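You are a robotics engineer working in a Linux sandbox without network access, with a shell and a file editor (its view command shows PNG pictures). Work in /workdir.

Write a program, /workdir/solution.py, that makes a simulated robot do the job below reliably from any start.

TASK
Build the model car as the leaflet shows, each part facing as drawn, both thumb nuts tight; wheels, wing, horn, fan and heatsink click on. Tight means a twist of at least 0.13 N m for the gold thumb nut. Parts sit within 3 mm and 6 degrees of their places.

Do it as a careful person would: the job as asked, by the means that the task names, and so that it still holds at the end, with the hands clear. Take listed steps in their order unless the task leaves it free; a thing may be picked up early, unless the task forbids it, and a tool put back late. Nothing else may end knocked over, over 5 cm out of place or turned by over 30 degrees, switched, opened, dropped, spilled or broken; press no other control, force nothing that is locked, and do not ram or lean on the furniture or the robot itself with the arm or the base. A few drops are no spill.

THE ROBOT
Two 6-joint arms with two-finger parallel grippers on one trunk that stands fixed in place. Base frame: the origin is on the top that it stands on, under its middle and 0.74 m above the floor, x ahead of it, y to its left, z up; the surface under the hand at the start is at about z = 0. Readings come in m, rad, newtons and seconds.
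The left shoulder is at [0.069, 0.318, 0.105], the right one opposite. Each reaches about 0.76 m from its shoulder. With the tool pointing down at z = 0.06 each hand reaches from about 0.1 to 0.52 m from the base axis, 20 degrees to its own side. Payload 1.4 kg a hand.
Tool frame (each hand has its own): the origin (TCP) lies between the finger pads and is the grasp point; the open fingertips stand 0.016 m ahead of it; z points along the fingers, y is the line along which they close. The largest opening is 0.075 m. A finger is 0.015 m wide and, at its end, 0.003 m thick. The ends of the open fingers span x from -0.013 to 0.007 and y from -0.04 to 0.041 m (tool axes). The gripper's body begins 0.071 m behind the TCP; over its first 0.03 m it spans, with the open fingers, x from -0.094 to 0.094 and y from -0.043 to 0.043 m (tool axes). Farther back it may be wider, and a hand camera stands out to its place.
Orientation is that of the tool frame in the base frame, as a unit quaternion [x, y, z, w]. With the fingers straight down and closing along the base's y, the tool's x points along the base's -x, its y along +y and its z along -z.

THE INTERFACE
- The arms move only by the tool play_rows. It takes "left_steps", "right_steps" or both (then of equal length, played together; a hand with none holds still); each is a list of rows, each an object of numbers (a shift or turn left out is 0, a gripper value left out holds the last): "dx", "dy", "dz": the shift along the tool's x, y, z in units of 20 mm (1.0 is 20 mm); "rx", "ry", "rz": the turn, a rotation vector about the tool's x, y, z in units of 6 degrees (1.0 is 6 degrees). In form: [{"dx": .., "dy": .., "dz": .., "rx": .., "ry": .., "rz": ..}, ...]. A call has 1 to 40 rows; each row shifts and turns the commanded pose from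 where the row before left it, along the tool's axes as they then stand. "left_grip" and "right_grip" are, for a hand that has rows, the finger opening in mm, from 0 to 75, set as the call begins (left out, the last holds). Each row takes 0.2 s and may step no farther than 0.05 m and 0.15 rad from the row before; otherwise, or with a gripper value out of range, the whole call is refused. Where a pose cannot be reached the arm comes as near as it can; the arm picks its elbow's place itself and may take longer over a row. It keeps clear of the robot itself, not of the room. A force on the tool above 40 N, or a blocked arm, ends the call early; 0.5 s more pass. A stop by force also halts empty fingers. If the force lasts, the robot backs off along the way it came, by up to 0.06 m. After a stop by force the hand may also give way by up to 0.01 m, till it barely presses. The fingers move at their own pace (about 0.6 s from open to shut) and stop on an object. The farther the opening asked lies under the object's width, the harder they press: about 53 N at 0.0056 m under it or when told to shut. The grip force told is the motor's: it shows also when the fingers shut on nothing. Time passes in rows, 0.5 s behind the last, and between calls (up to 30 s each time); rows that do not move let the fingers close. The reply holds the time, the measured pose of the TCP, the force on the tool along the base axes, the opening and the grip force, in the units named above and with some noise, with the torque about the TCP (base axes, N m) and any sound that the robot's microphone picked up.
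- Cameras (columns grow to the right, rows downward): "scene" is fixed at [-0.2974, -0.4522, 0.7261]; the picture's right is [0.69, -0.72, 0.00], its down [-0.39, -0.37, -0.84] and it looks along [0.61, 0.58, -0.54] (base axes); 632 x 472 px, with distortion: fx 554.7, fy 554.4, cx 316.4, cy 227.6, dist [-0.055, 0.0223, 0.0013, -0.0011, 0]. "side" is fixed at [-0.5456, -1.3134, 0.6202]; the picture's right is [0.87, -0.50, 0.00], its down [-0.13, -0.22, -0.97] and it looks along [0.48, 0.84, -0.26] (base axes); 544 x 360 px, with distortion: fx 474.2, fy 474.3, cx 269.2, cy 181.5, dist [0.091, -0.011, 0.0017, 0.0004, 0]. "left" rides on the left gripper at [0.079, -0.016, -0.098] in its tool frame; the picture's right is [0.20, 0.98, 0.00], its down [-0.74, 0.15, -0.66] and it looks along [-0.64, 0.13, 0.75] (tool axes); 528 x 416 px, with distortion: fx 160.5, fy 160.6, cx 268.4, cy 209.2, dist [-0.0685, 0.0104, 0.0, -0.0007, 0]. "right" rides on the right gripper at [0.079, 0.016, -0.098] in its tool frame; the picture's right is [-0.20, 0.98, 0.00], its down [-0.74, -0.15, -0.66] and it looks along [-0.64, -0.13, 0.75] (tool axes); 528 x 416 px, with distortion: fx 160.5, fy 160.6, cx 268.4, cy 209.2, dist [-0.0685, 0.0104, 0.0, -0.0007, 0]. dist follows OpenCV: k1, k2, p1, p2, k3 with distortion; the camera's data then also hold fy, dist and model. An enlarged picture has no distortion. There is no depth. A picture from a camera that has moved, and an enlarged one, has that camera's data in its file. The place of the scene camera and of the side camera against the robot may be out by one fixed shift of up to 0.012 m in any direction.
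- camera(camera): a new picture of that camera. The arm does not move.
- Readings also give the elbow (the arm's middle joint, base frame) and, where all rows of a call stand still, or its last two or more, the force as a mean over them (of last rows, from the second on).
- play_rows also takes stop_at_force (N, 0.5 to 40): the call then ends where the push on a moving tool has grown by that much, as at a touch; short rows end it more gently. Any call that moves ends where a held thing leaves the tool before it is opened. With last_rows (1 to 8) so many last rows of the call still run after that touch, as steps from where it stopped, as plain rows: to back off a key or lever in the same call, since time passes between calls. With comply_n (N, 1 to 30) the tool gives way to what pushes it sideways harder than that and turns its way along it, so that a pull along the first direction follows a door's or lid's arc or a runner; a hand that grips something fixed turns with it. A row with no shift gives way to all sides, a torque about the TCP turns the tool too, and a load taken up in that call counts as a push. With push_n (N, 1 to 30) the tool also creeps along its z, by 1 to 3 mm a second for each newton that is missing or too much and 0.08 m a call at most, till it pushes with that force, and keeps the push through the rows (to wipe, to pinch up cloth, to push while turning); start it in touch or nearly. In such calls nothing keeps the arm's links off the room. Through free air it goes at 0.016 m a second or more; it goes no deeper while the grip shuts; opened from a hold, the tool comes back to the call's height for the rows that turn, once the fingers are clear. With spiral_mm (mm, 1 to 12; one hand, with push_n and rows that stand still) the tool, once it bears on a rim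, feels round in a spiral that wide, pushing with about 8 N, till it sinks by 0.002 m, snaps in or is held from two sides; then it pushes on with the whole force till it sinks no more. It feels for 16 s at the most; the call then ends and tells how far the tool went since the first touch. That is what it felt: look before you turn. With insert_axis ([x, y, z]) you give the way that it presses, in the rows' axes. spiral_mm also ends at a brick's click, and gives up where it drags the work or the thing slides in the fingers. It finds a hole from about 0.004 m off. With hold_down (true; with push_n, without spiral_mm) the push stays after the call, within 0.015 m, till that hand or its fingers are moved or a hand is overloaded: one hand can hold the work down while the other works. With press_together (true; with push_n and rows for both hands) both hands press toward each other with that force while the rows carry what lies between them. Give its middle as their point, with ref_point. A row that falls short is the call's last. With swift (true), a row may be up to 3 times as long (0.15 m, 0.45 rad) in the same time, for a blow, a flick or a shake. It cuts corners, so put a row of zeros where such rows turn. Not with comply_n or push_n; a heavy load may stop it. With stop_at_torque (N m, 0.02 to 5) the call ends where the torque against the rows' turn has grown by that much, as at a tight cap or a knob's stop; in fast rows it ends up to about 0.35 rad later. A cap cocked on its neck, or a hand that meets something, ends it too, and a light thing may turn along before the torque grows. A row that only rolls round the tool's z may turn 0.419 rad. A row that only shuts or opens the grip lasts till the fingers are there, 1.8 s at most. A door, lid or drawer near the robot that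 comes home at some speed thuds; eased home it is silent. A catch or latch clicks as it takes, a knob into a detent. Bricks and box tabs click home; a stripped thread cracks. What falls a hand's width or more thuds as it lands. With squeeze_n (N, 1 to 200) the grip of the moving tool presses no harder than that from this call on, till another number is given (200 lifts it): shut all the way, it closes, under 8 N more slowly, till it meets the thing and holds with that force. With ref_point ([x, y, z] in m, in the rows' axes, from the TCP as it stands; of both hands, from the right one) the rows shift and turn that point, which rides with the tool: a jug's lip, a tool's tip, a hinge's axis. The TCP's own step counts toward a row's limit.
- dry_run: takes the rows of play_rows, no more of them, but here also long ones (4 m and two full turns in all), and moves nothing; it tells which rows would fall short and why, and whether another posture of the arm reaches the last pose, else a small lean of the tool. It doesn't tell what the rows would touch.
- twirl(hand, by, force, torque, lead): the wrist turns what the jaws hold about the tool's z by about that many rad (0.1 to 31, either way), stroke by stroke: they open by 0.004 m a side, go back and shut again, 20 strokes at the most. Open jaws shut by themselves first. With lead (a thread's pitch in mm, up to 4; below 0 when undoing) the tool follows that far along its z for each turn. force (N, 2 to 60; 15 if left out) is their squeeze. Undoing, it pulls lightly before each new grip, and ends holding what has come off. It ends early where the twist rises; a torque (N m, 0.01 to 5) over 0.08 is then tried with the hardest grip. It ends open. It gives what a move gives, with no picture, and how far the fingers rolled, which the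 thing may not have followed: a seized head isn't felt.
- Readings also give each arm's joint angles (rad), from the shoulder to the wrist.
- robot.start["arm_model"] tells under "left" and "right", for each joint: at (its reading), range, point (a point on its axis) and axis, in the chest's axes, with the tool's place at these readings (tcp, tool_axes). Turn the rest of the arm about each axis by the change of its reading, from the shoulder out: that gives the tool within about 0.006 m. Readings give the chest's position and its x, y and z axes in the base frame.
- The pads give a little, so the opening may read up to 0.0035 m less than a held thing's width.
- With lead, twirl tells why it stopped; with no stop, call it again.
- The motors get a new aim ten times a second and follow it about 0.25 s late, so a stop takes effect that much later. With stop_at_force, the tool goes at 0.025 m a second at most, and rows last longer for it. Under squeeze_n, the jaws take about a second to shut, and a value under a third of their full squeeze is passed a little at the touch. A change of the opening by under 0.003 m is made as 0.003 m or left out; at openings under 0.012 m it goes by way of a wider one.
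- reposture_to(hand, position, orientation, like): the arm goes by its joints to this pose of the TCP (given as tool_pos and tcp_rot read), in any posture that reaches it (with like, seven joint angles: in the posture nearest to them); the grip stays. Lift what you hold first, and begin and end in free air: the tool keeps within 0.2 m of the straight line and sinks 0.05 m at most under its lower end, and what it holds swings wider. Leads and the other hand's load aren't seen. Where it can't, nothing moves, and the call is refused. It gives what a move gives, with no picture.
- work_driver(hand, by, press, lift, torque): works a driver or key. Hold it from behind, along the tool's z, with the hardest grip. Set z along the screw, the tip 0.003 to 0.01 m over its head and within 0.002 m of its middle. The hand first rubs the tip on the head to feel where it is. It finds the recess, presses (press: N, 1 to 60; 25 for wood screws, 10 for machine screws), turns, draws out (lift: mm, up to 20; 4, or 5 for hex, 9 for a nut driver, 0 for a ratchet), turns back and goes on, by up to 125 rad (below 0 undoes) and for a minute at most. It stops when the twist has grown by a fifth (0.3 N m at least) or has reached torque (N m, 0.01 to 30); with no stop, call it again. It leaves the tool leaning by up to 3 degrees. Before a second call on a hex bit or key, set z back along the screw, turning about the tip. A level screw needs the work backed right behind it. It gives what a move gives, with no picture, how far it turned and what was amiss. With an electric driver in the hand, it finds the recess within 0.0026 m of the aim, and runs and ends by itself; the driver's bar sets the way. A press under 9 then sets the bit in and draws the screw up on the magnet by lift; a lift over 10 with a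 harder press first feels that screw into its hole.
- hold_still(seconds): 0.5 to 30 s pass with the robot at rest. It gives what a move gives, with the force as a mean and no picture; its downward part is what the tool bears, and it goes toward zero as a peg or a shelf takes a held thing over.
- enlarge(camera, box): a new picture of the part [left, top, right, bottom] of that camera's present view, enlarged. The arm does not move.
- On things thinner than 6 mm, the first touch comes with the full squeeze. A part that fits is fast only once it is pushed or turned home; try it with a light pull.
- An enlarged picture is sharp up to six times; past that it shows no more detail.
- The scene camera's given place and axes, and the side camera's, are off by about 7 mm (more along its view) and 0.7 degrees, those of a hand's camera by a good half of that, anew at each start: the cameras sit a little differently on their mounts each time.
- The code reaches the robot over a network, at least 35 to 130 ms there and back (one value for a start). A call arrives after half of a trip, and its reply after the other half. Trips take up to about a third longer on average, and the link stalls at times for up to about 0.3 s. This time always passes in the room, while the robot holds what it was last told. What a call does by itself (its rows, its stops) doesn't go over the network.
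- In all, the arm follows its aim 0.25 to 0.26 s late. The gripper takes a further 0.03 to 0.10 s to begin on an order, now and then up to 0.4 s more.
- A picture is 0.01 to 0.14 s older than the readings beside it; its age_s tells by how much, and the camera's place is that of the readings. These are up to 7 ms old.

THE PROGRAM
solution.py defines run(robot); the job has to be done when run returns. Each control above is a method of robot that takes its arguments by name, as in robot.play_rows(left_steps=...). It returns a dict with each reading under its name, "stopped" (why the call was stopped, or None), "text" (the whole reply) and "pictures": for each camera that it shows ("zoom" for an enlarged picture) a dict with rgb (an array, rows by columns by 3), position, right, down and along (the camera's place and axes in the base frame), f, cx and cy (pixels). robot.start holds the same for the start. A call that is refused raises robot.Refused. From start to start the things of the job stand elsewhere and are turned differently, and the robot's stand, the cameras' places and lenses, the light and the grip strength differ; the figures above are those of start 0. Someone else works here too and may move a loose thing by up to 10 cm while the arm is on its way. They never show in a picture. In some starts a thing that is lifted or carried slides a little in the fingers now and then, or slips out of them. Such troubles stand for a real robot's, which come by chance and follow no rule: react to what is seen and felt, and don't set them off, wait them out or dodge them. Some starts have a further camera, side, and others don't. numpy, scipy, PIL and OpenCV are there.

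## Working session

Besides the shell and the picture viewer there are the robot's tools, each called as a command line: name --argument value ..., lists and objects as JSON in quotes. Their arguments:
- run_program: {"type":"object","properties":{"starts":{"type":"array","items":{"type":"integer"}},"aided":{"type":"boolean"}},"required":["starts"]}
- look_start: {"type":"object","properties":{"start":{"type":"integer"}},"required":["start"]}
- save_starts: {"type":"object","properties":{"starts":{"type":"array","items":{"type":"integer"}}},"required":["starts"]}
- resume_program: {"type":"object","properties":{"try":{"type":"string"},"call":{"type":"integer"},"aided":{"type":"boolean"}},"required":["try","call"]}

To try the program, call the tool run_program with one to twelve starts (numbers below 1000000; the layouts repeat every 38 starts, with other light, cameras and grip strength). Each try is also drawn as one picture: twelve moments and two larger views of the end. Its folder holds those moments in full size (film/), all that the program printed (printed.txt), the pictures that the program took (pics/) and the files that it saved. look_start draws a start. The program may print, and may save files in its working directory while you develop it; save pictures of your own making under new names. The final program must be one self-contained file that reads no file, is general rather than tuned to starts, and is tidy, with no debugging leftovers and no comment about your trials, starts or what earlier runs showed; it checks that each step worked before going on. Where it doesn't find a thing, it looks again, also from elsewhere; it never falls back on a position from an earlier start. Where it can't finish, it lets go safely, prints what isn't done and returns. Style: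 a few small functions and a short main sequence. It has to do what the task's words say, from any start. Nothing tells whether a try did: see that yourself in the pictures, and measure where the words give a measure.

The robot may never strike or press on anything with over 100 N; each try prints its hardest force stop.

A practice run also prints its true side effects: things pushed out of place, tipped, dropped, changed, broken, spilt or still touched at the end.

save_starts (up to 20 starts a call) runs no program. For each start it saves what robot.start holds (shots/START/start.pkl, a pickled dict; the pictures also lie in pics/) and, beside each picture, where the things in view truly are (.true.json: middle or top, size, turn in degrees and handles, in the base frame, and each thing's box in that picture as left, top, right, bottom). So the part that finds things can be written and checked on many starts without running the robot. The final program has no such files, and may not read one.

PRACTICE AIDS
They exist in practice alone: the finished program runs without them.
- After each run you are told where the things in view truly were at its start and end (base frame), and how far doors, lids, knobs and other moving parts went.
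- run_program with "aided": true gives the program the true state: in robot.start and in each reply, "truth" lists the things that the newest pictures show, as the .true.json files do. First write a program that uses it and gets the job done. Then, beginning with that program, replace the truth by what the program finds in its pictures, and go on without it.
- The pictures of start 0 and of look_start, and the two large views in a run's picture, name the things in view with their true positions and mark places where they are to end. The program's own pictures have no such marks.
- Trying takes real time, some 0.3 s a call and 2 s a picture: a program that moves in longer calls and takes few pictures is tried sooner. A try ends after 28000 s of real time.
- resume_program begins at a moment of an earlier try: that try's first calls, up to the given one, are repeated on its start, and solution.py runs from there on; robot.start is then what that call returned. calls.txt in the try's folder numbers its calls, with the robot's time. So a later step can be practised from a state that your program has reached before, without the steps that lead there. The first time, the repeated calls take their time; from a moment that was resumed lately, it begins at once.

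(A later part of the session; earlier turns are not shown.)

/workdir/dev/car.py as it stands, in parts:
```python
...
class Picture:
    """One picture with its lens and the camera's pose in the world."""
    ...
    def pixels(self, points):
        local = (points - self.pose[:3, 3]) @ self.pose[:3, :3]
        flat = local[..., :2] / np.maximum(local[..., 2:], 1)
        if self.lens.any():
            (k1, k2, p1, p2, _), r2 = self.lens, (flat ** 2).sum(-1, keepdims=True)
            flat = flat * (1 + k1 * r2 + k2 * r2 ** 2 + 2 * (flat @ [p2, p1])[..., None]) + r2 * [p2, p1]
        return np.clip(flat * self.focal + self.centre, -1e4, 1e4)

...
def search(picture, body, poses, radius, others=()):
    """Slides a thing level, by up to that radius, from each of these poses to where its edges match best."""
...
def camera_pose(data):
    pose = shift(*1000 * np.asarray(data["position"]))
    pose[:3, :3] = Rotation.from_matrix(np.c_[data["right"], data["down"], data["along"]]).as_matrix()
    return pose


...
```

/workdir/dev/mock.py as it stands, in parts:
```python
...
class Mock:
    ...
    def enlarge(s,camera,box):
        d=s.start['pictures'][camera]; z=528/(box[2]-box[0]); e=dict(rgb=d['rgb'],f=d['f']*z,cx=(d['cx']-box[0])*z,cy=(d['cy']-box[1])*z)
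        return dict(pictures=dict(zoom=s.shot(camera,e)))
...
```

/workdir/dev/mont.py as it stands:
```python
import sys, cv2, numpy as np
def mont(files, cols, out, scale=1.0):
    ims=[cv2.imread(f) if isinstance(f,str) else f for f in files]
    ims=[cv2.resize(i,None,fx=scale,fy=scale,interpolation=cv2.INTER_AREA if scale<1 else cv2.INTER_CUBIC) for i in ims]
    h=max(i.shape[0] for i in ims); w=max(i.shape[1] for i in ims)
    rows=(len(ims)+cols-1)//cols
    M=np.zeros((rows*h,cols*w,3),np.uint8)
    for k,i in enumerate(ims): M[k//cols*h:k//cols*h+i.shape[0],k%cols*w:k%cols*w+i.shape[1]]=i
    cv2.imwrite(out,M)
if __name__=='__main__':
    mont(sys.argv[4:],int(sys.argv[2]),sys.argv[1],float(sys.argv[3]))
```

```bash
cd /workdir; cat dev/src/20_kinematics.py; cat dev/src/45_dev.py; cat dev/tr.py; cd dev; python3 tr.py 050_start242 182 190 | cut -c1-200;  N=6 W=300 ./at 050_start249 2270 2279; python3 tr.py 050_start249 2277 2279 | cut -c1-200
```

```text
# ---------------------------------------------------------------- the arm's links

SHOULDER, UPPER, FORE, CRANK, WRIST = 20.0, 264.0, 252.24, 0.2402, 74.0
TOOL = shift(44.0, 0, 166.3)
LOWEST = np.array([-2.0, -1.536, 0.4, -1.536, -1.536, -2.059])
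HIGHEST = np.array([2.0, 2.059, 3.054, 1.536, 1.536, 2.059])


def links(q):
    """Frames of the upper arm, the forearm, the wrist and the tool, from the arm's foot."""
    q = np.moveaxis(np.asarray(q), -1, 0)
    upper = turn("z", q[0]) @ shift(SHOULDER) @ turn("y", q[1])
    fore = upper @ shift(z=UPPER) @ turn("y", q[2] - CRANK)
    wrist = fore @ shift(z=FORE) @ turn("y", q[3] + CRANK) @ shift(z=WRIST)
    return upper, fore, wrist, wrist @ turn("x", q[4]) @ turn("z", q[5]) @ TOOL


def solve(tool):
    """Joint angles for tool poses given from the arm's foot; NaN where they are too far away."""
    centre = (tool @ inv(TOOL))[..., :3, 3]
    swing = np.arctan2(centre[..., 1], centre[..., 0])
    rot = turn("z", -swing) @ tool
    pitch = np.arctan2(rot[..., 0, 2], rot[..., 2, 2]) % (2 * np.pi)
    out = norm(centre[..., :2], axis=-1) - SHOULDER - WRIST * np.sin(pitch)
    up = centre[..., 2] - WRIST * np.cos(pitch)
    cosine = (out ** 2 + up ** 2 - UPPER ** 2 - FORE ** 2) / (2 * UPPER * FORE)
    bend = np.arccos(np.where(np.abs(cosine) < 1, cosine, np.nan))
    lean = np.arctan2(out, up) - np.arctan2(FORE * np.sin(bend), UPPER + FORE * np.cos(bend))
    return np.stack([swing, lean, bend + CRANK, pitch - lean - bend - CRANK, -np.arcsin(np.clip(rot[..., 1, 2], -1, 1)),
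                     np.arctan2(rot[..., 1, 0], rot[..., 1, 1])], -1)


import time, os, pickle  #DEV
np.set_printoptions(precision=2, suppress=True, linewidth=220)  #DEV
DEG, DEVS = np.array([1, 1, 1, 57.296, 57.296, 57.296]), dict(n=0, t=0, calls=0, file=None, save=True)  #DEV
def log(*a):  #DEV
    if DEVS["file"] is None: DEVS["file"] = open("log.txt", "w") if "runs" in os.getcwd() else __import__("sys").stdout  #DEV
    __import__("builtins").print(f"[{DEVS['calls']} t{DEVS['t']:.0f} c{time.process_time():.0f}]", *[round(float(x), 2) if isinstance(x, (float, np.floating)) else x for x in a], file=DEVS["file"], flush=True)  #DEV
def show(tag, picture, body=None, pose=None, others=(), more=()):  #DEV
    if not DEVS["save"]: return  #DEV
    im = (255 * (picture.rgb[..., ::-1] / 255.) ** .75).astype(np.uint8).copy()  #DEV
    for (b, p, ot), col in zip(([(body, pose, others)] if body else []) + list(more), [(0, 255, 0), (255, 0, 255), (0, 255, 255)] * 9):  #DEV
        o = Outline(picture, b, p, ot, 4)  #DEV
        for u in o.pixels: im[int(round(u[1])), int(round(u[0]))] = col  #DEV
    DEVS["n"] += 1; name = f"v{DEVS['n']:03d}_{tag}".replace(" ", "_"); cv2.putText(im, name, (3, 12), 0, .42, (0, 255, 255), 1); cv2.imwrite(name + ".jpg", im, [1, 92])  #DEV
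    pickle.dump(dict(png=cv2.imencode(".png", picture.rgb)[1], pose=picture.pose, lens=picture.lens, focal=picture.focal, centre=picture.centre, at=pose, extra=[(k if k else b, q) for b, q in others for k in [{id(TABLE): 'TABLE', id(CHASSIS): 'CHASSIS', id(RACKS): 'RACKS', id(ROD_RACK): 'ROD_RACK', id(ROOM): 'ROOM'}.get(id(b), getattr(b, 'name', None))]]), open(name + ".pkl", "wb"))  #DEV
def note_reply(arm, options, before=None, chunk=None):  #DEV
    if DEVS['save'] and before is not None: pickle.dump(dict(call=DEVS['calls'], arm=arm.name, before=before, cmd=solve(chunk), q=arm.q, options=options, load=arm.load and arm.load.name, force=arm.reply[arm.name + '_contact_force'], stopped=arm.reply['stopped']), open('trace.pkl', 'ab'))  #DEV
    r = arm.reply; DEVS["t"] = r["time_s"]  #DEV
    odd = [l for l in r["text"].split("\n") if l and not l.startswith(("left_", "right_", "time_s", "chest", "left joints", "right joints", "stops so far"))]  #DEV
    if odd or r["stopped"]: log("  NOTE", arm.name, r["stopped"], odd, "F", r[arm.name + "_contact_force"])  #DEV
def note_settle(arm, goal):  #DEV
    if DEVS.get("settle"): log("    settle", (arm.tool - goal)[:3, 3], gap(arm.tool, goal)[1])  #DEV
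def checkpoint(cell, tag):  #DEV
    if DEVS["save"]: pickle.dump(cell, open(f"ck{DEVS['calls']:04d}_{tag}.pkl".replace(" ", "_"), "wb"))  #DEV
import pickle,glob,sys
from car import *
f=sorted(glob.glob(f'/workdir/runs/*{sys.argv[1]}*/trace.pkl'))[-1]; a,b=int(sys.argv[2]),int(sys.argv[3])
with open(f,'rb') as h:
    while True:
        try: d=pickle.load(h)
        except EOFError: break
        if a<=d['call']<=b: print(d['call'],d['arm'][0],len(d['cmd']),'q',np.degrees(d['q']).round(1),'e',((d['cmd'][-1]-d['q'])*1000).round().astype(int),'F',np.round(d['force']).astype(int),(d['stopped'] or '')[:60],d['options'] or '')
183 l 16 q [ -0.4 -34.4  74.9  65.7  -0.1   0.1] e [ 8  0 -7  3  1 -2] F [ 0 -4  4]  
185 r 19 q [  7.1 -42.3  74.7  69.8   7.4   1. ] e [ -584   538  1107  -724 -1110 -1006] F [0 0 2]  {'right_grip': 75.0}
186 r 30 q [ 31.3 -50.4  78.4  87.2   9.7  13.4] e [ -774   934   431  -336  -819 -1913] F [-2  2  4]  {'right_grip': 75.0}
187 r 26 q [ 32.8 -50.7  78.8  87.6  10.1  14. ] e [  101   348   911  -517  -109 -1221] F [-2  0  1]  {'right_grip': 75.0}
188 r 38 q [ 32.7 -51.2  79.6  87.6   9.9  14.8] e [-603 1415 -338  -37  -38 1171] F [-1  0  2]  {'right_grip': 75.0}
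189 r 38 q [ 33.1 -51.7  80.   87.6   9.5  15.8] e [ 489 1235   14  -44 -136   62] F [0 1 0]  {'right_grip': 75.0}
190 r 31 q [ 34.6 -52.3  80.7  87.6   9.2  16.5] e [ 625 1176  467 -199  122 -963] F [-1  2 -5]  {'right_grip': 75.0}
[2271] at [0.27 -1.01 1.02]
[2273] NOTE right None ['heard: snap'] F [-3.4, -0.8, 0.6]
[2273] pinched 41.1 [-3.95 -0.68 0.21] 58.1
[2277] FITTED wheel
[2279] NOTE right None ["right hand out of reach, approached as far as the arm can: row 15 (row 15: the arm can't take that pose from this posture; short by 0.012 m and 0.035 rad)"] F [0.5, 0.5, -1.0]
[2279] CRASH Traceback (most recent call last):
2277 r 2 q [-17.1  49.   72.5  83.9 -48.4  53.8] e [ -2   8 -12  42   8  -4] F [-2  1  0]  
2278 r 22 q [-13.  -19.2  73.7  63.9 -21.6   9.6] e [ 9 -4  2 -7  9  2] F [-1  2 -3]  
2279 r 22 q [  9.7 -43.3  79.   67.3   4.5   5.8] e [-169  156  -79  -25  -78 -101] F [ 0  0 -1]  
```

```bash
cd /workdir; grep -n "plan horn\|direct horn" runs/050_start241/log.txt | cut -c1-170 | head; ls runs/050_start241/ | grep -i "horn" | head -60 | tr '\n' ' '
```

```text
239:[468 t583 c92]   direct horn 15.91 ideal 3.32 [9.62  inf]
240:[468 t583 c92]   plan horn left total 15.91 seat way [ 0.  0. 38.] width 16.0 tilt 48.0 skew 0.0 cost 15.91
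368:[707 t793 c112]   direct horn 65.85 ideal 3.63 [9.59  inf]
369:[707 t793 c112]   plan horn left total 17.84 [-145.95 -397.3 ] way [ 0.  0. 38.] width 16.0 tilt 48.0 skew 0.0 cost 16.31
375:[713 t795 c115]   direct horn inf ideal 3.49 [  inf 10.06]
376:[713 t795 c116]   plan horn right total 14.19 [-201.07 -340.19] way [ 0.  0. 38.] width 16.0 tilt 21.0 skew 15.0 cost 12.47
388:[750 t845 c121]   direct horn 5.06 ideal 3.65 [3.05 3.05]
389:[750 t845 c121]   plan horn left total 5.06 seat way [ 0.  0. 38.] width 16.0 tilt 0.0 skew 0.0 cost 5.06
ck0492_over_horn.pkl ck0599_over_horn.pkl ck0713_hard_horn.pkl ck0777_over_horn.pkl ck0821_placed_horn.pkl ck1147_done_horn.pkl v014_purple_horn_0.55.jpg v014_purple_horn_0.55.pkl v110_look_horn.jpg v110_look_horn.pkl v111_look_horn.jpg v111_look_horn.pkl v112_hand_horn.jpg v112_hand_horn.pkl v113_hand_horn.jpg v113_hand_horn.pkl v114_hand_horn.jpg v114_hand_horn.pkl v115_hand_horn.jpg v115_hand_horn.pkl v116_hand_horn.jpg v116_hand_horn.pkl v117_hand_horn.jpg v117_hand_horn.pkl v118_hand_horn.jpg v118_hand_horn.pkl v119_hand_horn.jpg v119_hand_horn.pkl v120_hand_horn.jpg v120_hand_horn.pkl v121_hand_horn.jpg v121_hand_horn.pkl v122_hand_horn.jpg v122_hand_horn.pkl v123_hand_horn.jpg v123_hand_horn.pkl v124_hand_horn.jpg v124_hand_horn.pkl v125_hand_horn.jpg v125_hand_horn.pkl v126_hand_horn.jpg v126_hand_horn.pkl v127_hand_horn.jpg v127_hand_horn.pkl v128_hand_horn.jpg v128_hand_horn.pkl v129_hand_horn.jpg v129_hand_horn.pkl v130_hand_horn.jpg v130_hand_horn.pkl v131_hand_horn.jpg v131_hand_horn.pkl v132_hand_horn.jpg v132_hand_horn.pkl v133_hand_horn.jpg v133_hand_horn.pkl v134_hand_horn.jpg v134_hand_horn.pkl v135_hand_horn.jpg v135_hand_horn.pkl 
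```

```bash
cd /workdir; X="suspect\|\] view \|sight \|direct \|CMP\|settle\|slid?\|ease\|in hand" N=62 W=130 dev/at 050_start241 777 960; X="suspect\|\] view \|sight \|direct \|CMP\|settle\|slid?\|ease\|in hand\|bore" N=30 W=130 dev/at 050_start241 960 1147 | tail -8
```

```text
[784] bore 3 moved [0.05 -0.04 -0.2 ] 0.12 F [3.8, 0.5, 5.5]
[786] felt [0.53 4.57 3.82] further -2.64 ray [0.56 0.11 -0.82]
[802] aligned [0.5 0.43 8.93 0.17 -0.19 0.01]
[803] entering [0.1 0.26 5.03 0.1 -0.09 -0.05]
[805] bore 5 moved [0.16 0.17 -0.41] 0.06 F [-1.3, 0.0, 4.3]
[807] pushed [-0.04 0.52 1.15 0.34 -0.15 0.05]
[808] bore 7 moved [0.29 0.03 -1.4 ] 0.18 F [-0.1, 0.5, 6.0]
[809] bore 13 moved [0.69 -0.11 -2.3 ] 0.47 F [-2.3, -0.2, 10.8]
[810] bore 17 moved [1.15 0.27 -3.51] 0.43 F [-2.3, -0.2, 15.1]
[811] bore 21 moved [1.1 0.21 -4.21] 0.47 F [-2.4, -0.8, 20.4]
[812] bore 25 moved [1.23 0.24 -4.72] 0.75 F [-2.2, 0.1, 24.6]
[813] bore 29 moved [0.3 0.17 -6.32] 1.04 F [-0.4, -0.6, 28.1]
[814] bore 33 moved [-0.51 -0.15 -10.12] 1.61 F [0.5, 0.0, 31.4]
[815] bore 36 moved [-0.5 -0.63 -10.91] 1.5 F [2.0, 0.3, 36.3]
[822] INSPECT horn [0.67 0.71 0.71 0.72] 0.7 [1. 0.79 0.13 0.68 0.38 0.34]
[822] touch left [31. 78. 72.1] 15.0 2.12
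[829] bore 7 moved [0.56 -0.3 -1.02] 0.1 F [-1.4, -0.4, 7.1]
[830] bore 13 moved [-0.23 -0.93 -3.19] 0.43 F [-2.3, -1.0, 11.2]
[831] bore 17 moved [-0.03 -1.32 -3.79] 0.54 F [0.3, -0.4, 17.1]
[832] bore 21 moved [-0.42 -1.13 -4.32] 0.73 F [-4.7, -0.1, 18.3]
[833] bore 25 moved [-1.09 -1.58 -5.9 ] 0.98 F [-1.0, 0.5, 24.0]
[834] bore 29 moved [-1.91 -1.7 -10.11] 1.67 F [-0.7, 0.2, 25.8]
[835] bore 33 moved [-1.78 -1.68 -10.81] 1.67 F [-1.3, -0.3, 31.9]
[836] bore 36 moved [-1.78 -1.69 -11.21] 1.71 F [0.3, -0.1, 36.9]
[842] INSPECT horn [0.72 0.73 0.72 0.72] 0.69 [1.09 -0.58 0.24 -0.06 -0.48 -0.64]
[842] touch left [31. 78. 72.1] 15.0 2.15
[851] bore 7 moved [-0.78 -0.12 -1.6 ] 0.06 F [-1.3, 0.0, 4.1]
[852] bore 13 moved [-1.23 -0.19 -3.1 ] 0.24 F [0.2, 0.1, 11.9]
[853] bore 17 moved [-1.1 -0.18 -3.7 ] 0.4 F [1.5, 0.4, 17.0]
[854] bore 21 moved [-1.29 -0.2 -4.31] 0.46 F [-0.4, -0.2, 19.6]
[855] bore 25 moved [-2.62 -0.4 -6.01] 0.92 F [0.2, -0.4, 22.6]
[856] bore 29 moved [-3.48 -0.87 -9.4 ] 1.42 F [3.3, 0.6, 28.3]
[857] bore 33 moved [-3.51 -0.55 -10.72] 1.7 F [-0.3, 0.2, 31.9]
[858] bore 36 moved [-3.45 -0.55 -11.12] 1.7 F [-0.9, 0.0, 34.9]
[864] INSPECT horn [0.73 0.72 0.72 0.72] 0.69 [1.21 -0.45 0.18 -0.11 -0.47 -0.83]
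[864] touch left [31. 78. 72.1] 15.0 2.14
[872] bore 7 moved [-0.05 0.29 -0.89] 0.15 F [0.0, -0.4, 6.5]
[873] bore 13 moved [-1.02 -0.36 -2.68] 0.25 F [0.4, -1.5, 12.0]
[874] bore 17 moved [-1.31 -0.41 -3.18] 0.3 F [0.9, -1.1, 16.4]
[875] bore 21 moved [-1.43 -0.43 -3.68] 0.36 F [0.0, -0.7, 20.6]
[876] bore 25 moved [-1.44 -0.77 -4.55] 0.66 F [-3.6, -0.6, 21.8]
[877] bore 29 moved [-3.14 -0.71 -9.39] 1.52 F [0.3, 0.3, 26.7]
[878] bore 33 moved [-3.13 -0.37 -10.31] 1.68 F [0.8, -0.5, 31.9]
[879] bore 36 moved [-3.28 -0.73 -10.79] 1.52 F [-0.5, 0.5, 33.7]
[885] INSPECT horn [0.71 0.72 0.72 0.72] 0.69 [1.23 -0.44 0.13 -0.08 -0.44 -0.34]
[885] touch left [31. 78. 72.1] 15.0 2.13
[892] bore 7 moved [-0.83 -0.12 -1.5 ] 0.31 F [0.2, -0.9, 5.6]
[893] bore 13 moved [-1.63 -1. -3.32] 0.7 F [-5.0, -0.5, 9.4]
[894] bore 17 moved [-1.34 -0.95 -3.82] 0.95 F [0.7, -0.5, 15.2]
[895] bore 21 moved [-1.27 -1.29 -4.49] 0.89 F [-2.4, 0.5, 19.4]
[896] bore 25 moved [-2.94 -1.19 -6.19] 1.21 F [0.3, 0.1, 24.2]
[897] bore 29 moved [-3.29 -0.7 -10.11] 1.76 F [0.7, 0.2, 27.7]
[898] bore 33 moved [-2.97 -0.66 -10.5 ] 1.87 F [0.1, 0.2, 31.3]
[899] bore 36 moved [-3.47 -0.51 -11.51] 1.93 F [-0.3, -0.4, 35.5]
[905] INSPECT horn [0.72 0.69 0.69 0.69] 0.66 [1.04 -0.61 0.34 0.02 -0.41 -0.41]
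[905] touch left [31. 78. 72.1] 15.0 2.16
[913] bore 7 moved [0.4 0.05 -0.74] 0.14 F [0.1, 0.7, 7.8]
[914] bore 13 moved [-0.15 -0.2 -2.5 ] 0.35 F [0.6, 0.3, 12.2]
[915] bore 17 moved [-0.14 -0.53 -3.08] 0.49 F [1.2, 1.4, 16.3]
[916] bore 21 moved [-0.05 -0.53 -4.08] 0.37 F [0.4, 0.4, 18.7]
[917] bore 25 moved [-1.11 -0.3 -6.01] 0.9 F [-3.0, 0.1, 22.6]
[918] bore 29 moved [-2.4 -0.66 -9.61] 1.45 F [-2.2, 0.5, 25.4]
[1088] INSPECT horn [0.7 0.68 0.68 0.64] 0.62 [0.95 -0.9 0.2 -0.04 1.22 5.47]
[1088] touch left [31. 78. 72.1] 15.0 2.14
[1108] INSPECT horn [0.72 0.66 0.66 0.68] 0.66 [0.88 -0.99 0.37 0.05 0.54 3.09]
[1108] touch left [31. 78. 72.1] 15.0 2.16
[1128] INSPECT horn [0.68 0.65 0.64 0.67] 0.64 [0.81 -1.02 0.48 -0.03 0.16 2.7 ]
[1128] touch left [31. 78. 72.1] 15.0 2.18
[1147] GIVEUP horn
[1147] plan heatsink right total 8.11 [-183.48 -373.7 ] way [0. 0. 38.] width 30.0 tilt 0.0 skew 0.0 cost 2.86
```

```bash
cd /workdir; grep "heard" runs/050_start241/log.txt | cut -c1-100 | head -12; ls runs/050_start241/*seated_horn.jpg | head -3; for s in runs/050* runs/049*; do n=$(ls $s/ck*placed_horn* 2>/dev/null | head -1 | sed 's/.*ck0*//; s/_.*//'); [ -n "$n" ] && (echo -n "$(basename $s) "; X="sight\|in hand\|slid" W=100 dev/at $(basename $s) $((n-22)) $n | grep "pushed\|bore\|heard" | tail -5 | grep -v "^.*bore [57] " | sed 's/moved.*//; s/NOTE.*heard//; s/F .*//' | tr '\n' ' '; X="sight\|in hand\|slid" W=100 dev/at $(basename $s) $((n-22)) $n | grep pushed | tail -1); done 2>&1 | cut -c1-190; python3 dev/mont.py /tmp/a.png 3 1 $(ls runs/050_start241/*seated_horn.jpg | sed -n '1p;2p;8p')
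```

```text
[464 t579 c92]   NOTE left None ['heard: snap'] F [1.4, 0.2, 13.0]
[1213 t1310 c156]   NOTE left None ['heard: snap'] F [-0.7, -4.4, 15.8]
[1767 t2125 c210]   NOTE right None ['heard: snap'] F [-2.5, -3.4, 18.2]
[2054 t2416 c233]   NOTE left None ['heard: snap'] F [-0.2, -1.1, -1.9]
[2125 t2496 c240]   NOTE left None ['heard: snap'] F [2.6, 0.7, -0.6]
[2203 t2576 c245]   NOTE left None ['heard: snap'] F [-3.9, -0.5, 0.0]
[2281 t2652 c250]   NOTE left None ['heard: snap'] F [-4.6, 1.0, -2.0]
runs/050_start241/v164_seated_horn.jpg
runs/050_start241/v165_seated_horn.jpg
runs/050_start241/v166_seated_horn.jpg
050_start240 [699] pushed [-0.65 -0.45 1.3 0.11 0.4 0.16] [701] bore 13  [702] : snap']  [702] bore 17  [699] pushed [-0.65 -0.45 1.3 0.11 0.4 0.16]
050_start241 [811] bore 21  [812] bore 25  [813] bore 29  [814] bore 33  [815] bore 36  [807] pushed [-0.04 0.52 1.15 0.34 -0.15 0.05]
050_start243 [608] pushed [-0.26 0.02 0.96 0.25 -0.05 -0.28] [610] bore 13  [611] : snap']  [611] bore 17  [608] pushed [-0.26 0.02 0.96 0.25 -0.05 -0.28]
050_start244 [594] bore 25  [595] bore 29  [596] bore 33  [597] bore 36  [601] : snap']  [589] pushed [-0.49 0.17 1.03 0.35 0.31 0.1 ]
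050_start245 [953] pushed [-0.62 0.3 1.18 0.41 -0.03 0.04] [955] bore 13  [956] : snap']  [956] bore 17  [953] pushed [-0.62 0.3 1.18 0.41 -0.03 0.04]
050_start246 [681] pushed [-0.34 0.07 1.15 -0.03 0.4 -0.28] [683] bore 13  [684] : snap']  [684] bore 17  [681] pushed [-0.34 0.07 1.15 -0.03 0.4 -0.28]
050_start247 [961] pushed [0.04 0.13 1.02 0.24 0.06 0.01] [963] bore 13  [964] : snap']  [964] bore 17  [961] pushed [0.04 0.13 1.02 0.24 0.06 0.01]
050_start248 [504] pushed [-0.49 0.24 1.03 0.1 -0.35 0.31] [506] bore 13  [507] : snap']  [507] bore 17  [504] pushed [-0.49 0.24 1.03 0.1 -0.35 0.31]
050_start249 [500] pushed [0.08 -0.89 1.4 0.03 -0.03 -0.43] [502] bore 13  [503] : snap']  [503] bore 17  [500] pushed [0.08 -0.89 1.4 0.03 -0.03 -0.43]
050_start250 [547] pushed [-0.03 0.09 1.21 0.15 -0.03 -0.18] [549] bore 13  [550] : snap']  [550] bore 17  [547] pushed [-0.03 0.09 1.21 0.15 -0.03 -0.18]
050_start251 [524] pushed [2.08 -0.15 1. -0.22 -1.6 0.27] [526] bore 13  [527] : snap']  [527] bore 17  [524] pushed [2.08 -0.15 1. -0.22 -1.6 0.27]
049_start228 [489] pushed [-0.48 0.24 1.13 0.22 0.05 0.24] [491] bore 13  [492] : snap']  [492] bore 17  [489] pushed [-0.48 0.24 1.13 0.22 0.05 0.24]
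049_start229 [439] pushed [-0.39 0.35 1.08 0.22 -0.07 -0.19] [441] bore 13  [442] : snap']  [442] bore 17  [439] pushed [-0.39 0.35 1.08 0.22 -0.07 -0.19]
049_start230 [562] pushed [-0.56 0.81 1.09 0.44 0.22 -0.3 ] [564] bore 13  [565] : snap']  [565] bore 17  [562] pushed [-0.56 0.81 1.09 0.44 0.22 -0.3 ]
049_start231 [540] pushed [-0.25 -0.51 1.17 -0.39 0.2 -0.07] [542] : snap']  [542] bore 13  [540] pushed [-0.25 -0.51 1.17 -0.39 0.2 -0.07]
049_start232 [928] pushed [0.18 -0.2 1.28 0.17 -0.18 -0. ] [930] bore 13  [931] : snap']  [931] bore 17  [928] pushed [0.18 -0.2 1.28 0.17 -0.18 -0. ]
049_start233 [735] pushed [-0.42 -0.26 1.05 0.35 0.3 0.33] [737] bore 13  [738] : snap']  [738] bore 17  [735] pushed [-0.42 -0.26 1.05 0.35 0.3 0.33]
049_start234 [553] pushed [-0.83 0.41 1.55 0.31 0.28 -0.28] [555] bore 13  [556] : snap']  [556] bore 17  [553] pushed [-0.83 0.41 1.55 0.31 0.28 -0.28]
049_start235 [844] pushed [0.02 -0.38 1.29 0.04 -0.48 -0.36] [846] bore 13  [847] : snap']  [847] bore 17  [844] pushed [0.02 -0.38 1.29 0.04 -0.48 -0.36]
049_start236 [473] pushed [0.02 -0.55 0.99 0.34 -0.02 0.02] [475] bore 13  [476] : snap']  [476] bore 17  [473] pushed [0.02 -0.55 0.99 0.34 -0.02 0.02]
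049_start237 [652] pushed [0.18 -0.22 1.14 0.25 -0.17 0.24] [654] bore 13  [655] : snap']  [655] bore 17  [652] pushed [0.18 -0.22 1.14 0.25 -0.17 0.24]
049_start239 [469] pushed [0.04 -0.21 1.11 0.18 0.46 0.1 ] [471] bore 13  [472] : snap']  [472] bore 17  [469] pushed [0.04 -0.21 1.11 0.18 0.46 0.1 ]
```

View /tmp/a.png

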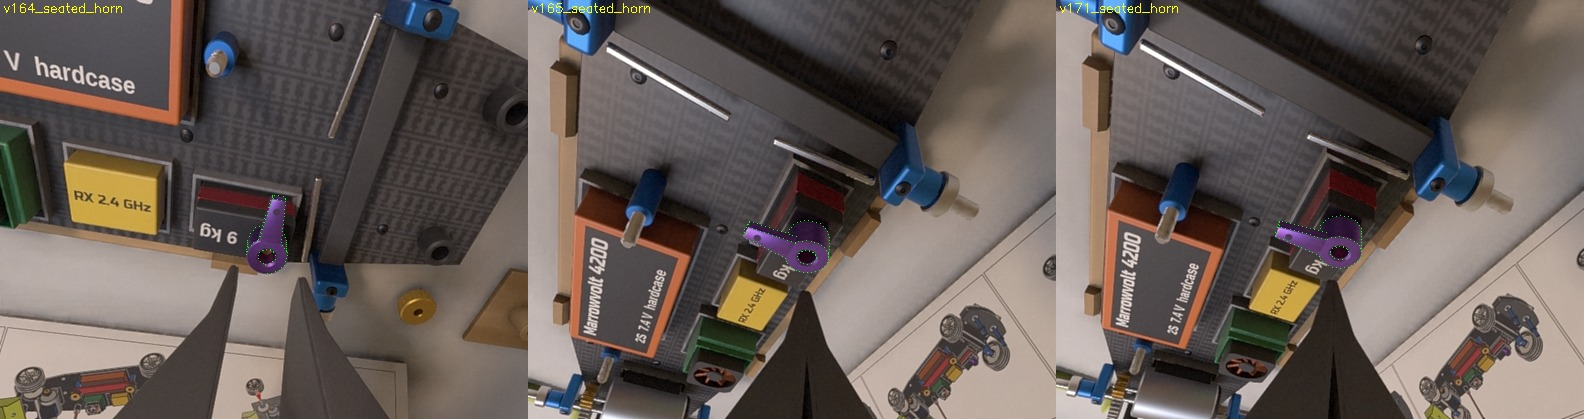

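```bash
cd /workdir; X="sight\|slid" N=22 W=130 dev/at 050_start244 586 604
```

```text
[587] bore 5 moved [0.28 -0.02 -0.41] 0.08 F [-1.0, 0.8, 4.6]
[589] in hand 0.59 [0.14 0.03 0.11 -0.29 0.12 -0.13]
[589] pushed [-0.49 0.17 1.03 0.35 0.31 0.1 ]
[590] bore 7 moved [0.29 0.54 -1.63] 0.31 F [-4.0, 1.2, 3.6]
[591] bore 13 moved [0.47 0.53 -2.65] 0.35 F [0.9, -1.4, 12.5]
[592] bore 17 moved [1.14 0.93 -4.09] 0.6 F [-1.6, -0.3, 16.4]
[593] bore 21 moved [1.34 1.18 -5.06] 0.64 F [1.5, -0.8, 21.6]
[594] bore 25 moved [1.53 1.43 -6.06] 0.74 F [0.7, 0.1, 25.7]
[595] bore 29 moved [0.72 2.05 -7.86] 0.86 F [-1.0, 0.1, 28.6]
[596] bore 33 moved [0.59 2.36 -10.95] 1.06 F [-1.1, -1.3, 30.7]
[597] bore 36 moved [0.2 2.41 -12.9 ] 1.34 F [2.9, -0.9, 35.3]
[601] NOTE left None ['heard: snap'] F [2.0, 0.9, 4.5]
[603] FITTED horn
[603] direct heatsink 4.21 ideal 2.79 [inf 1.68]
[603] plan heatsink right total 4.21 seat way [0. 0. 38.] width 29.2 tilt 24.0 skew 0.0 cost 4.21
```

```bash
cd /workdir; ls runs/003_start0/pics | head -20; python3 dev/mont.py /tmp/a.png 3 1 runs/003_start0/pics/00[2-4]_zoom.png
```

```text
[ WARN:0@0.012] global loadsave.cpp:275 findDecoder imread_('runs/003_start0/pics/00[2-4]_zoom.png'): can't open/read file: check file path/integrity
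Traceback (most recent call last):
  File "/workdir/dev/mont.py", line 11, in <module>
    mont(sys.argv[4:],int(sys.argv[2]),sys.argv[1],float(sys.argv[3]))
    ~~~~^^^^^^^^^^^^^^^^^^^^^^^^^^^^^^^^^^^^^^^^^^^^^^^^^^^^^^^^^^^^^^
  File "/workdir/dev/mont.py", line 4, in mont
    ims=[cv2.resize(i,None,fx=scale,fy=scale,interpolation=cv2.INTER_AREA if scale<1 else cv2.INTER_CUBIC) for i in ims]
         ~~~~~~~~~~^^^^^^^^^^^^^^^^^^^^^^^^^^^^^^^^^^^^^^^^^^^^^^^^^^^^^^^^^^^^^^^^^^^^^^^^^^^^^^^^^^^^^^^
cv2.error: OpenCV(4.12.0) /io/opencv/modules/imgproc/src/resize.cpp:4208: error: (-215:Assertion failed) !ssize.empty() in function 'resize'
```

View /tmp/a.png

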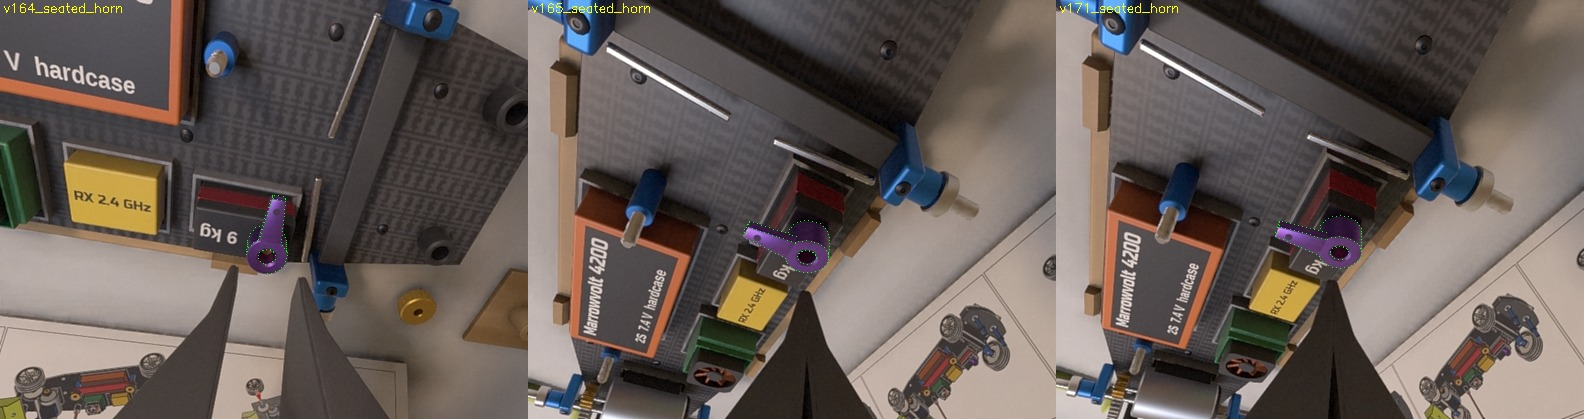

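```bash
cd /workdir; ls runs | head -12 | tr '\n' ' '; ls runs/003_start0 runs/002_start0 2>/dev/null | head -30 | tr '\n' ' '; ls pics | head; ls -d runs/*/pics | head -5; ls runs/050_start241 | grep -v "^v\|^ck" 
```

```text
030_start0 031_start0 032_start0 033_start0 034_start0 035_start0 036_start11 036_start16 036_start3 036_start6 037_start3 038_start3 m.png
runs/030_start0/pics
runs/031_start0/pics
runs/032_start0/pics
runs/033_start0/pics
runs/034_start0/pics
calls.txt
film
film.png
log.txt
pics
printed.txt
solution.py
trace.pkl
```

```bash
cd /workdir; cat > solution.py <<'E'
import sys; sys.path.insert(0,'/workdir/dev')
from car import *
import cv2
def run(robot):
    d=robot.start['pictures']['scene']; p=Picture(d,camera_pose(d))
    k=0
    for z,x in (200,650),(70,585):
        for y in 380,280,180,80:
            u,v=p.pixels(np.array([x,y,z*1.0]))
            im=robot.enlarge(camera='scene',box=[int(u-42),int(v-36),int(u+42),int(v+36)])['pictures']['zoom']['rgb']
            cv2.imwrite(f'leaf{k}.png',im[...,::-1]); k+=1
E
```

```text
(no output)
```

run_program --starts '[0]' --aided true

```text
start 0: the program ran to its end; ended at 1 s after 8 calls; force stops 0; side effects: none; picture: runs/051_start0/film.png
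truly, at the start (base frame, m): car motor middle [0.17, 0.039, 0.022], turned -103.0 degrees; steering servo middle [0.493, 0.254, 0.017], turned -130.0 degrees; yellow receiver middle [0.176, 0.287, 0.009], turned 139.0 degrees; green speed controller middle [0.3, 0.454, 0.012], turned -92.0 degrees; hardcase battery middle [0.259, 0.048, 0.012], turned -89.0 degrees; battery strap middle [0.245, 0.23, 0.012], turned -90.0 degrees; front bumper middle [0.075, 0.486, 0.008], turned 56.0 degrees; body post middle [0.475, 0.59, 0.04], turned -90.0 degrees; body post middle [0.475, 0.54, 0.04], turned -90.0 degrees; aerial tube middle [0.474, 0.487, 0.061], turned -90.0 degrees; motor heatsink middle [0.477, -0.203, 0.009], turned -142.0 degrees; steering horn middle [0.474, 0.4, 0.006], turned 89.0 degrees; cooling fan middle [0.543, 0.563, 0.006], turned 17.0 degrees; gold thumb nut middle [0.123, 0.357, 0.007], turned -25.0 degrees; gold thumb nut middle [0.409, 0.444, 0.007], turned -63.0 degrees; rear wing middle [0.339, -0.066, 0.011], turned 3.0 degrees
truly, at the end (base frame, m): car motor middle [0.17, 0.039, 0.022], turned -103.0 degrees; steering servo middle [0.493, 0.254, 0.017], turned -130.0 degrees; yellow receiver middle [0.176, 0.287, 0.009], turned 139.0 degrees; green speed controller middle [0.3, 0.454, 0.012], turned -92.0 degrees; hardcase battery middle [0.259, 0.048, 0.012], turned -89.0 degrees; battery strap middle [0.245, 0.23, 0.012], turned -90.0 degrees; front bumper middle [0.075, 0.486, 0.008], turned 56.0 degrees; body post middle [0.475, 0.59, 0.04], turned -90.0 degrees; body post middle [0.475, 0.54, 0.04], turned -90.0 degrees; aerial tube middle [0.474, 0.487, 0.061], turned -90.0 degrees; motor heatsink middle [0.477, -0.203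, 0.009], turned -142.0 degrees; steering horn middle [0.474, 0.4, 0.006], turned 89.0 degrees; cooling fan middle [0.543, 0.563, 0.006], turned 17.0 degrees; gold thumb nut middle [0.123, 0.357, 0.007], turned -25.0 degrees; gold thumb nut middle [0.409, 0.444, 0.007], turned -63.0 degrees; rear wing middle [0.339, -0.066, 0.011], turned 3.0 degrees
```

```bash
cd /workdir; python3 dev/mont.py /tmp/a.png 4 0.8 runs/051_start0/leaf*.png
```

```text
(no output)
```

View /tmp/a.png

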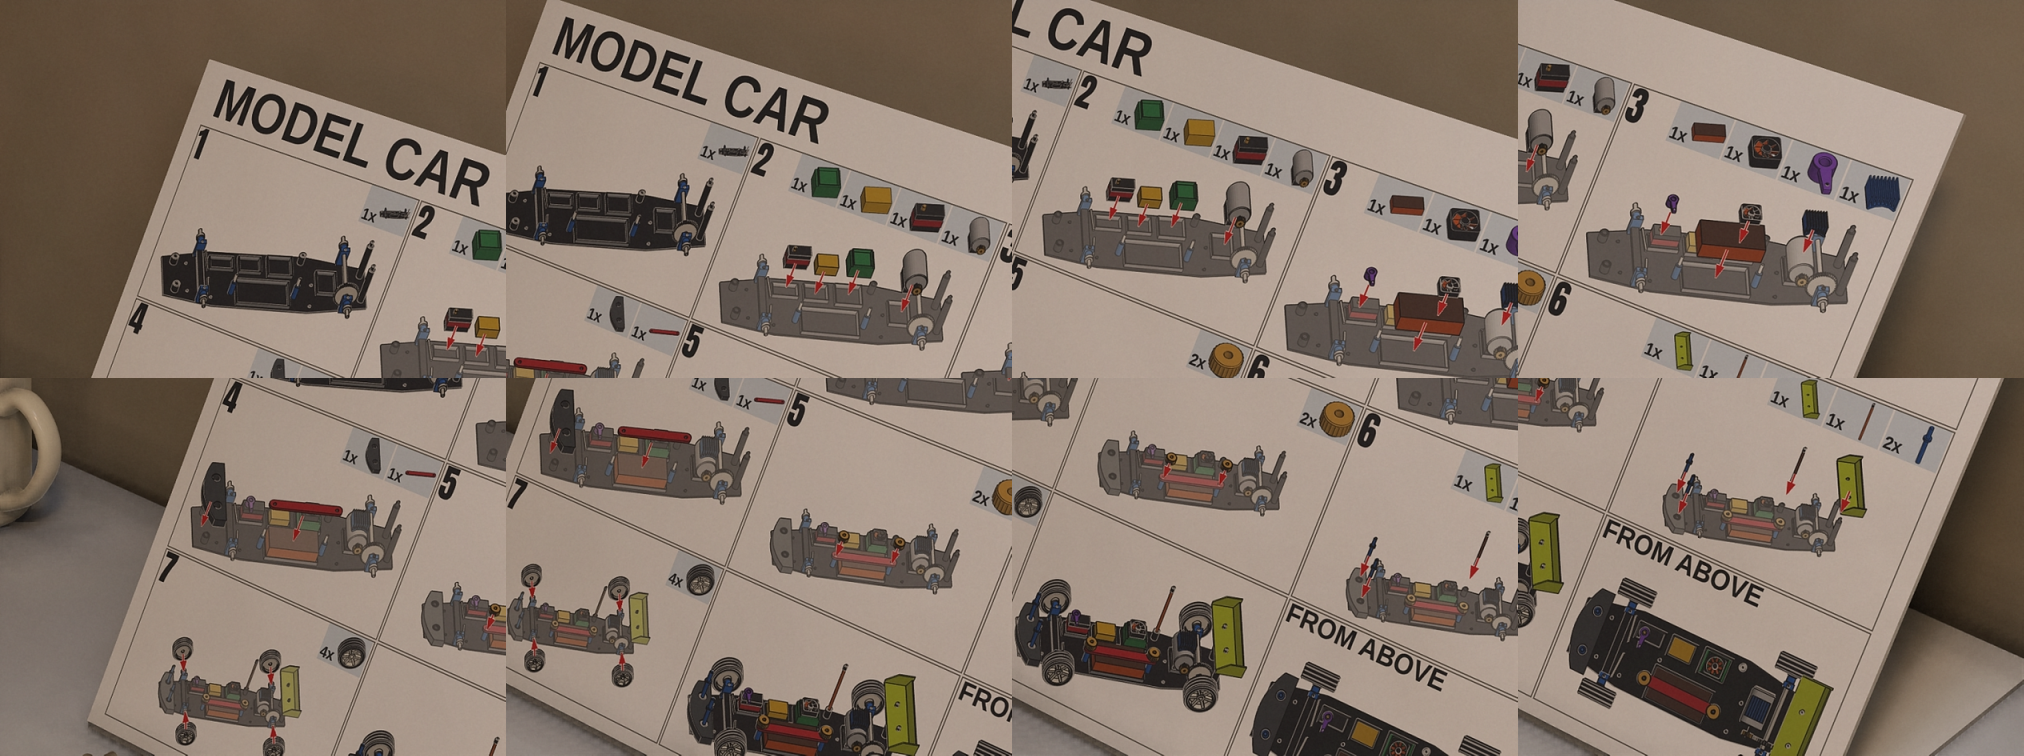

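```bash
cd /workdir; cat > dev/t48.py <<'E'
import glob,re,sys
for f in sorted(glob.glob('/workdir/runs/04[5-9]*/log.txt')+glob.glob('/workdir/runs/05*/log.txt')):
    part=None; seq=[]; pushed=None; out=[]
    for l in open(f):
        m=re.search(r'plan (\w+)',l)
        if m: part=m.group(1)
        if part!=sys.argv[1]: continue
        if ' pushed ' in l: pushed=[float(x) for x in re.findall(r'-?\d+\.\d*',l.split('pushed')[1])]; seq=[]
        m=re.search(r'bore (\d+) moved \[(.*?)\]',l)
        if m: seq.append((int(m.group(1)),[float(x) for x in m.group(2).split()]))
        if 'snap' in l: seq.append('SNAP')
        if 'FITTED' in l or 'INSPECT' in l or 'TROUBLE' in l:
            if pushed and seq:
                k=seq.index('SNAP') if 'SNAP' in seq else None
                s=[x for x in seq if x!='SNAP']
                F=s[k][0] if k is not None and k<len(s) else ('late' if k is not None else 'NONE')
                at=[x for x in s if x[0]==17]
                if F not in (13,17) or len(sys.argv)>2: print(f.split('/')[3][-12:],F,pushed,'at17',at[0][1] if at else '', 'last',s[-1] if s else '')
                else: out.append(F)
            pushed=None; seq=[]
E
for p in horn fan heatsink; do echo == $p; python3 dev/t48.py $p | cut -c1-150 | tail -22; done; echo; python3 dev/t48.py horn all | grep " 17 " | sed 's/last.*//' | tail -12
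```

```text
== horn
045_start123 NONE [-0.28, -0.13, 3.18, 0.31, -0.4, -0.03] at17 [1.22, -0.13, -2.6] last (32, [0.26, -0.73, -8.03])
050_start241 NONE [-0.04, 0.52, 1.15, 0.34, -0.15, 0.05] at17 [1.15, 0.27, -3.51] last (36, [-0.5, -0.63, -10.91])
050_start244 late [-0.49, 0.17, 1.03, 0.35, 0.31, 0.1] at17 [1.14, 0.93, -4.09] last (36, [0.2, 2.41, -12.9])
== fan
045_start115 NONE [-0.89, -0.5, 1.35, 0.18, 0.09, 0.01] at17 [-1.96, 0.39, -3.99] last (25, [-4.46, 2.83, -7.68])
045_start123 21 [0.09, 0.21, 0.91, -1.13, -0.2, -0.2] at17 [-0.4, 0.85, -3.11] last (21, [-0.71, 0.54, -4.65])
045_start128 NONE [-0.04, 1.13, 0.92, -1.48, -0.11, -0.17] at17 [-2.62, 1.85, -6.5] last (25, [-4.67, 2.95, -11.08])
046_start135 NONE [-0.58, 2.91, 1.08, 0.09, 0.01, 0.17] at17 [-1.75, 2.5, -5.99] last (29, [-0.49, -1.5, -1.21])
046_start139 21 [-0.33, 0.59, 1.19, 0.01, -0.24, 0.05] at17 [-1.12, 1.52, -2.2] last (21, [-2.19, 1.36, -4.35])
049_start228 21 [-0.24, 0.92, 1.65, 0.17, 0.01, -0.05] at17 [-2.25, -0.64, -4.18] last (21, [-3.5, -0.91, -6.14])
049_start229 29 [0.51, 0.57, 1.82, -1.78, 0.32, -0.0] at17 [-2.29, 0.16, -3.05] last (29, [-4.91, 2.11, -11.66])
049_start230 21 [0.37, 0.34, 1.86, 0.16, 0.2, 0.0] at17 [-0.03, -0.8, -3.02] last (21, [-1.44, -0.11, -4.67])
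049_start236 21 [0.24, -0.47, 1.43, -0.85, 0.0, 0.09] at17 [-0.7, -1.53, -3.45] last (21, [-0.54, -1.87, -5.12])
050_start240 21 [0.28, -0.01, 1.46, 0.21, -0.06, 0.01] at17 [-1.07, -0.6, -1.8] last (21, [-1.37, -0.65, -3.29])
== heatsink
045_start128 21 [-0.68, -0.55, 2.89, 0.1, -0.01, 0.08] at17 [0.74, 4.25, -3.83] last (21, [1.04, 4.63, -5.0])
046_start135 21 [0.17, 0.02, 1.5, 0.36, 0.22, -0.16] at17 [0.6, 5.74, -3.43] last (21, [0.67, 6.86, -5.02])
046_start136 21 [-0.1, 0.16, 2.44, 0.02, 0.11, -0.06] at17 [1.02, 3.07, -2.5] last (21, [1.33, 3.33, -4.2])
046_start139 21 [0.27, 0.4, 2.17, -0.25, -0.31, -0.01] at17 [-1.39, 3.57, -1.69] last (21, [-2.35, 3.88, -4.07])
046_start141 21 [0.3, 0.16, 2.17, 0.12, -0.12, 0.04] at17 [0.44, 3.09, -2.64] last (21, [0.45, 3.11, -4.22])
046_start142 21 [-0.47, 0.17, 2.65, -0.08, 0.09, -0.05] at17 [-0.86, 3.65, -3.5] last (21, [-0.86, 4.19, -5.46])
046_start145 21 [-0.07, -0.36, 2.66, -0.14, 0.4, 0.2] at17 [-1.68, 0.31, -3.02] last (21, [-1.2, 0.39, -4.13])
049_start229 21 [0.22, -0.01, 2.64, -0.23, 0.38, 0.12] at17 [-0.71, 3.24, -3.32] last (21, [-0.78, 3.58, -4.51])
049_start231 21 [0.37, 0.13, 1.38, 0.33, -0.4, -0.39] at17 [-1.05, 4.86, -3.12] last (21, [-1.22, 5.44, -4.41])
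049_start233 21 [-0.47, -0.26, 2.46, -0.04, -0.03, -0.17] at17 [0.72, 2.09, -2.35] last (21, [1.13, 2.28, -3.84])
049_start234 21 [0.16, -0.06, 2.73, 0.16, 0.25, 0.14] at17 [-0.45, 3.18, -3.83] last (21, [-0.84, 3.66, -5.46])
050_start244 NONE [-0.18, -1.27, 4.41, -0.13, 0.3, 0.36] at17 [-2.66, 1.54, -2.46] last (21, [-3.1, 2.48, -2.71])
050_start246 NONE [0.35, 0.28, 1.37, 0.28, -0.36, -0.15] at17 [-0.93, 4.88, -2.63] last (21, [-1.2, 5.07, -3.83])
050_start247 21 [-0.34, -0.03, 3.04, -0.16, 0.24, 0.08] at17 [0.47, 3.85, -2.8] last (21, [0.46, 3.53, -4.29])
050_start249 NONE [0.42, -0.32, 3.4, 0.24, 0.03, -0.12] at17 [1.27, 3.79, -3.52] last (21, [1.24, 4.74, -5.04])

049_start236 17 [0.02, -0.55, 0.99, 0.34, -0.02, 0.02] at17 [-0.55, -0.03, -4.02] 
049_start237 17 [0.18, -0.22, 1.14, 0.25, -0.17, 0.24] at17 [1.7, -0.57, -3.9] 
049_start239 17 [0.04, -0.21, 1.11, 0.18, 0.46, 0.1] at17 [1.62, 0.74, -4.65] 
050_start240 17 [-0.65, -0.45, 1.3, 0.11, 0.4, 0.16] at17 [1.47, -0.16, -4.05] 
050_start243 17 [-0.26, 0.02, 0.96, 0.25, -0.05, -0.28] at17 [-0.0, 0.43, -3.97] 
050_start245 17 [-0.62, 0.3, 1.18, 0.41, -0.03, 0.04] at17 [-0.04, -0.39, -3.02] 
050_start246 17 [-0.34, 0.07, 1.15, -0.03, 0.4, -0.28] at17 [0.48, -0.03, -3.27] 
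050_start247 17 [0.04, 0.13, 1.02, 0.24, 0.06, 0.01] at17 [-0.15, -0.16, -3.79] 
050_start248 17 [-0.49, 0.24, 1.03, 0.1, -0.35, 0.31] at17 [-0.31, -0.58, -2.99] 
050_start249 17 [0.08, -0.89, 1.4, 0.03, -0.03, -0.43] at17 [-2.62, -0.24, -4.95] 
050_start250 17 [-0.03, 0.09, 1.21, 0.15, -0.03, -0.18] at17 [-0.66, 0.05, -3.67] 
050_start251 17 [2.08, -0.15, 1.0, -0.22, -1.6, 0.27] at17 [-3.51, 1.93, -4.19] 
```

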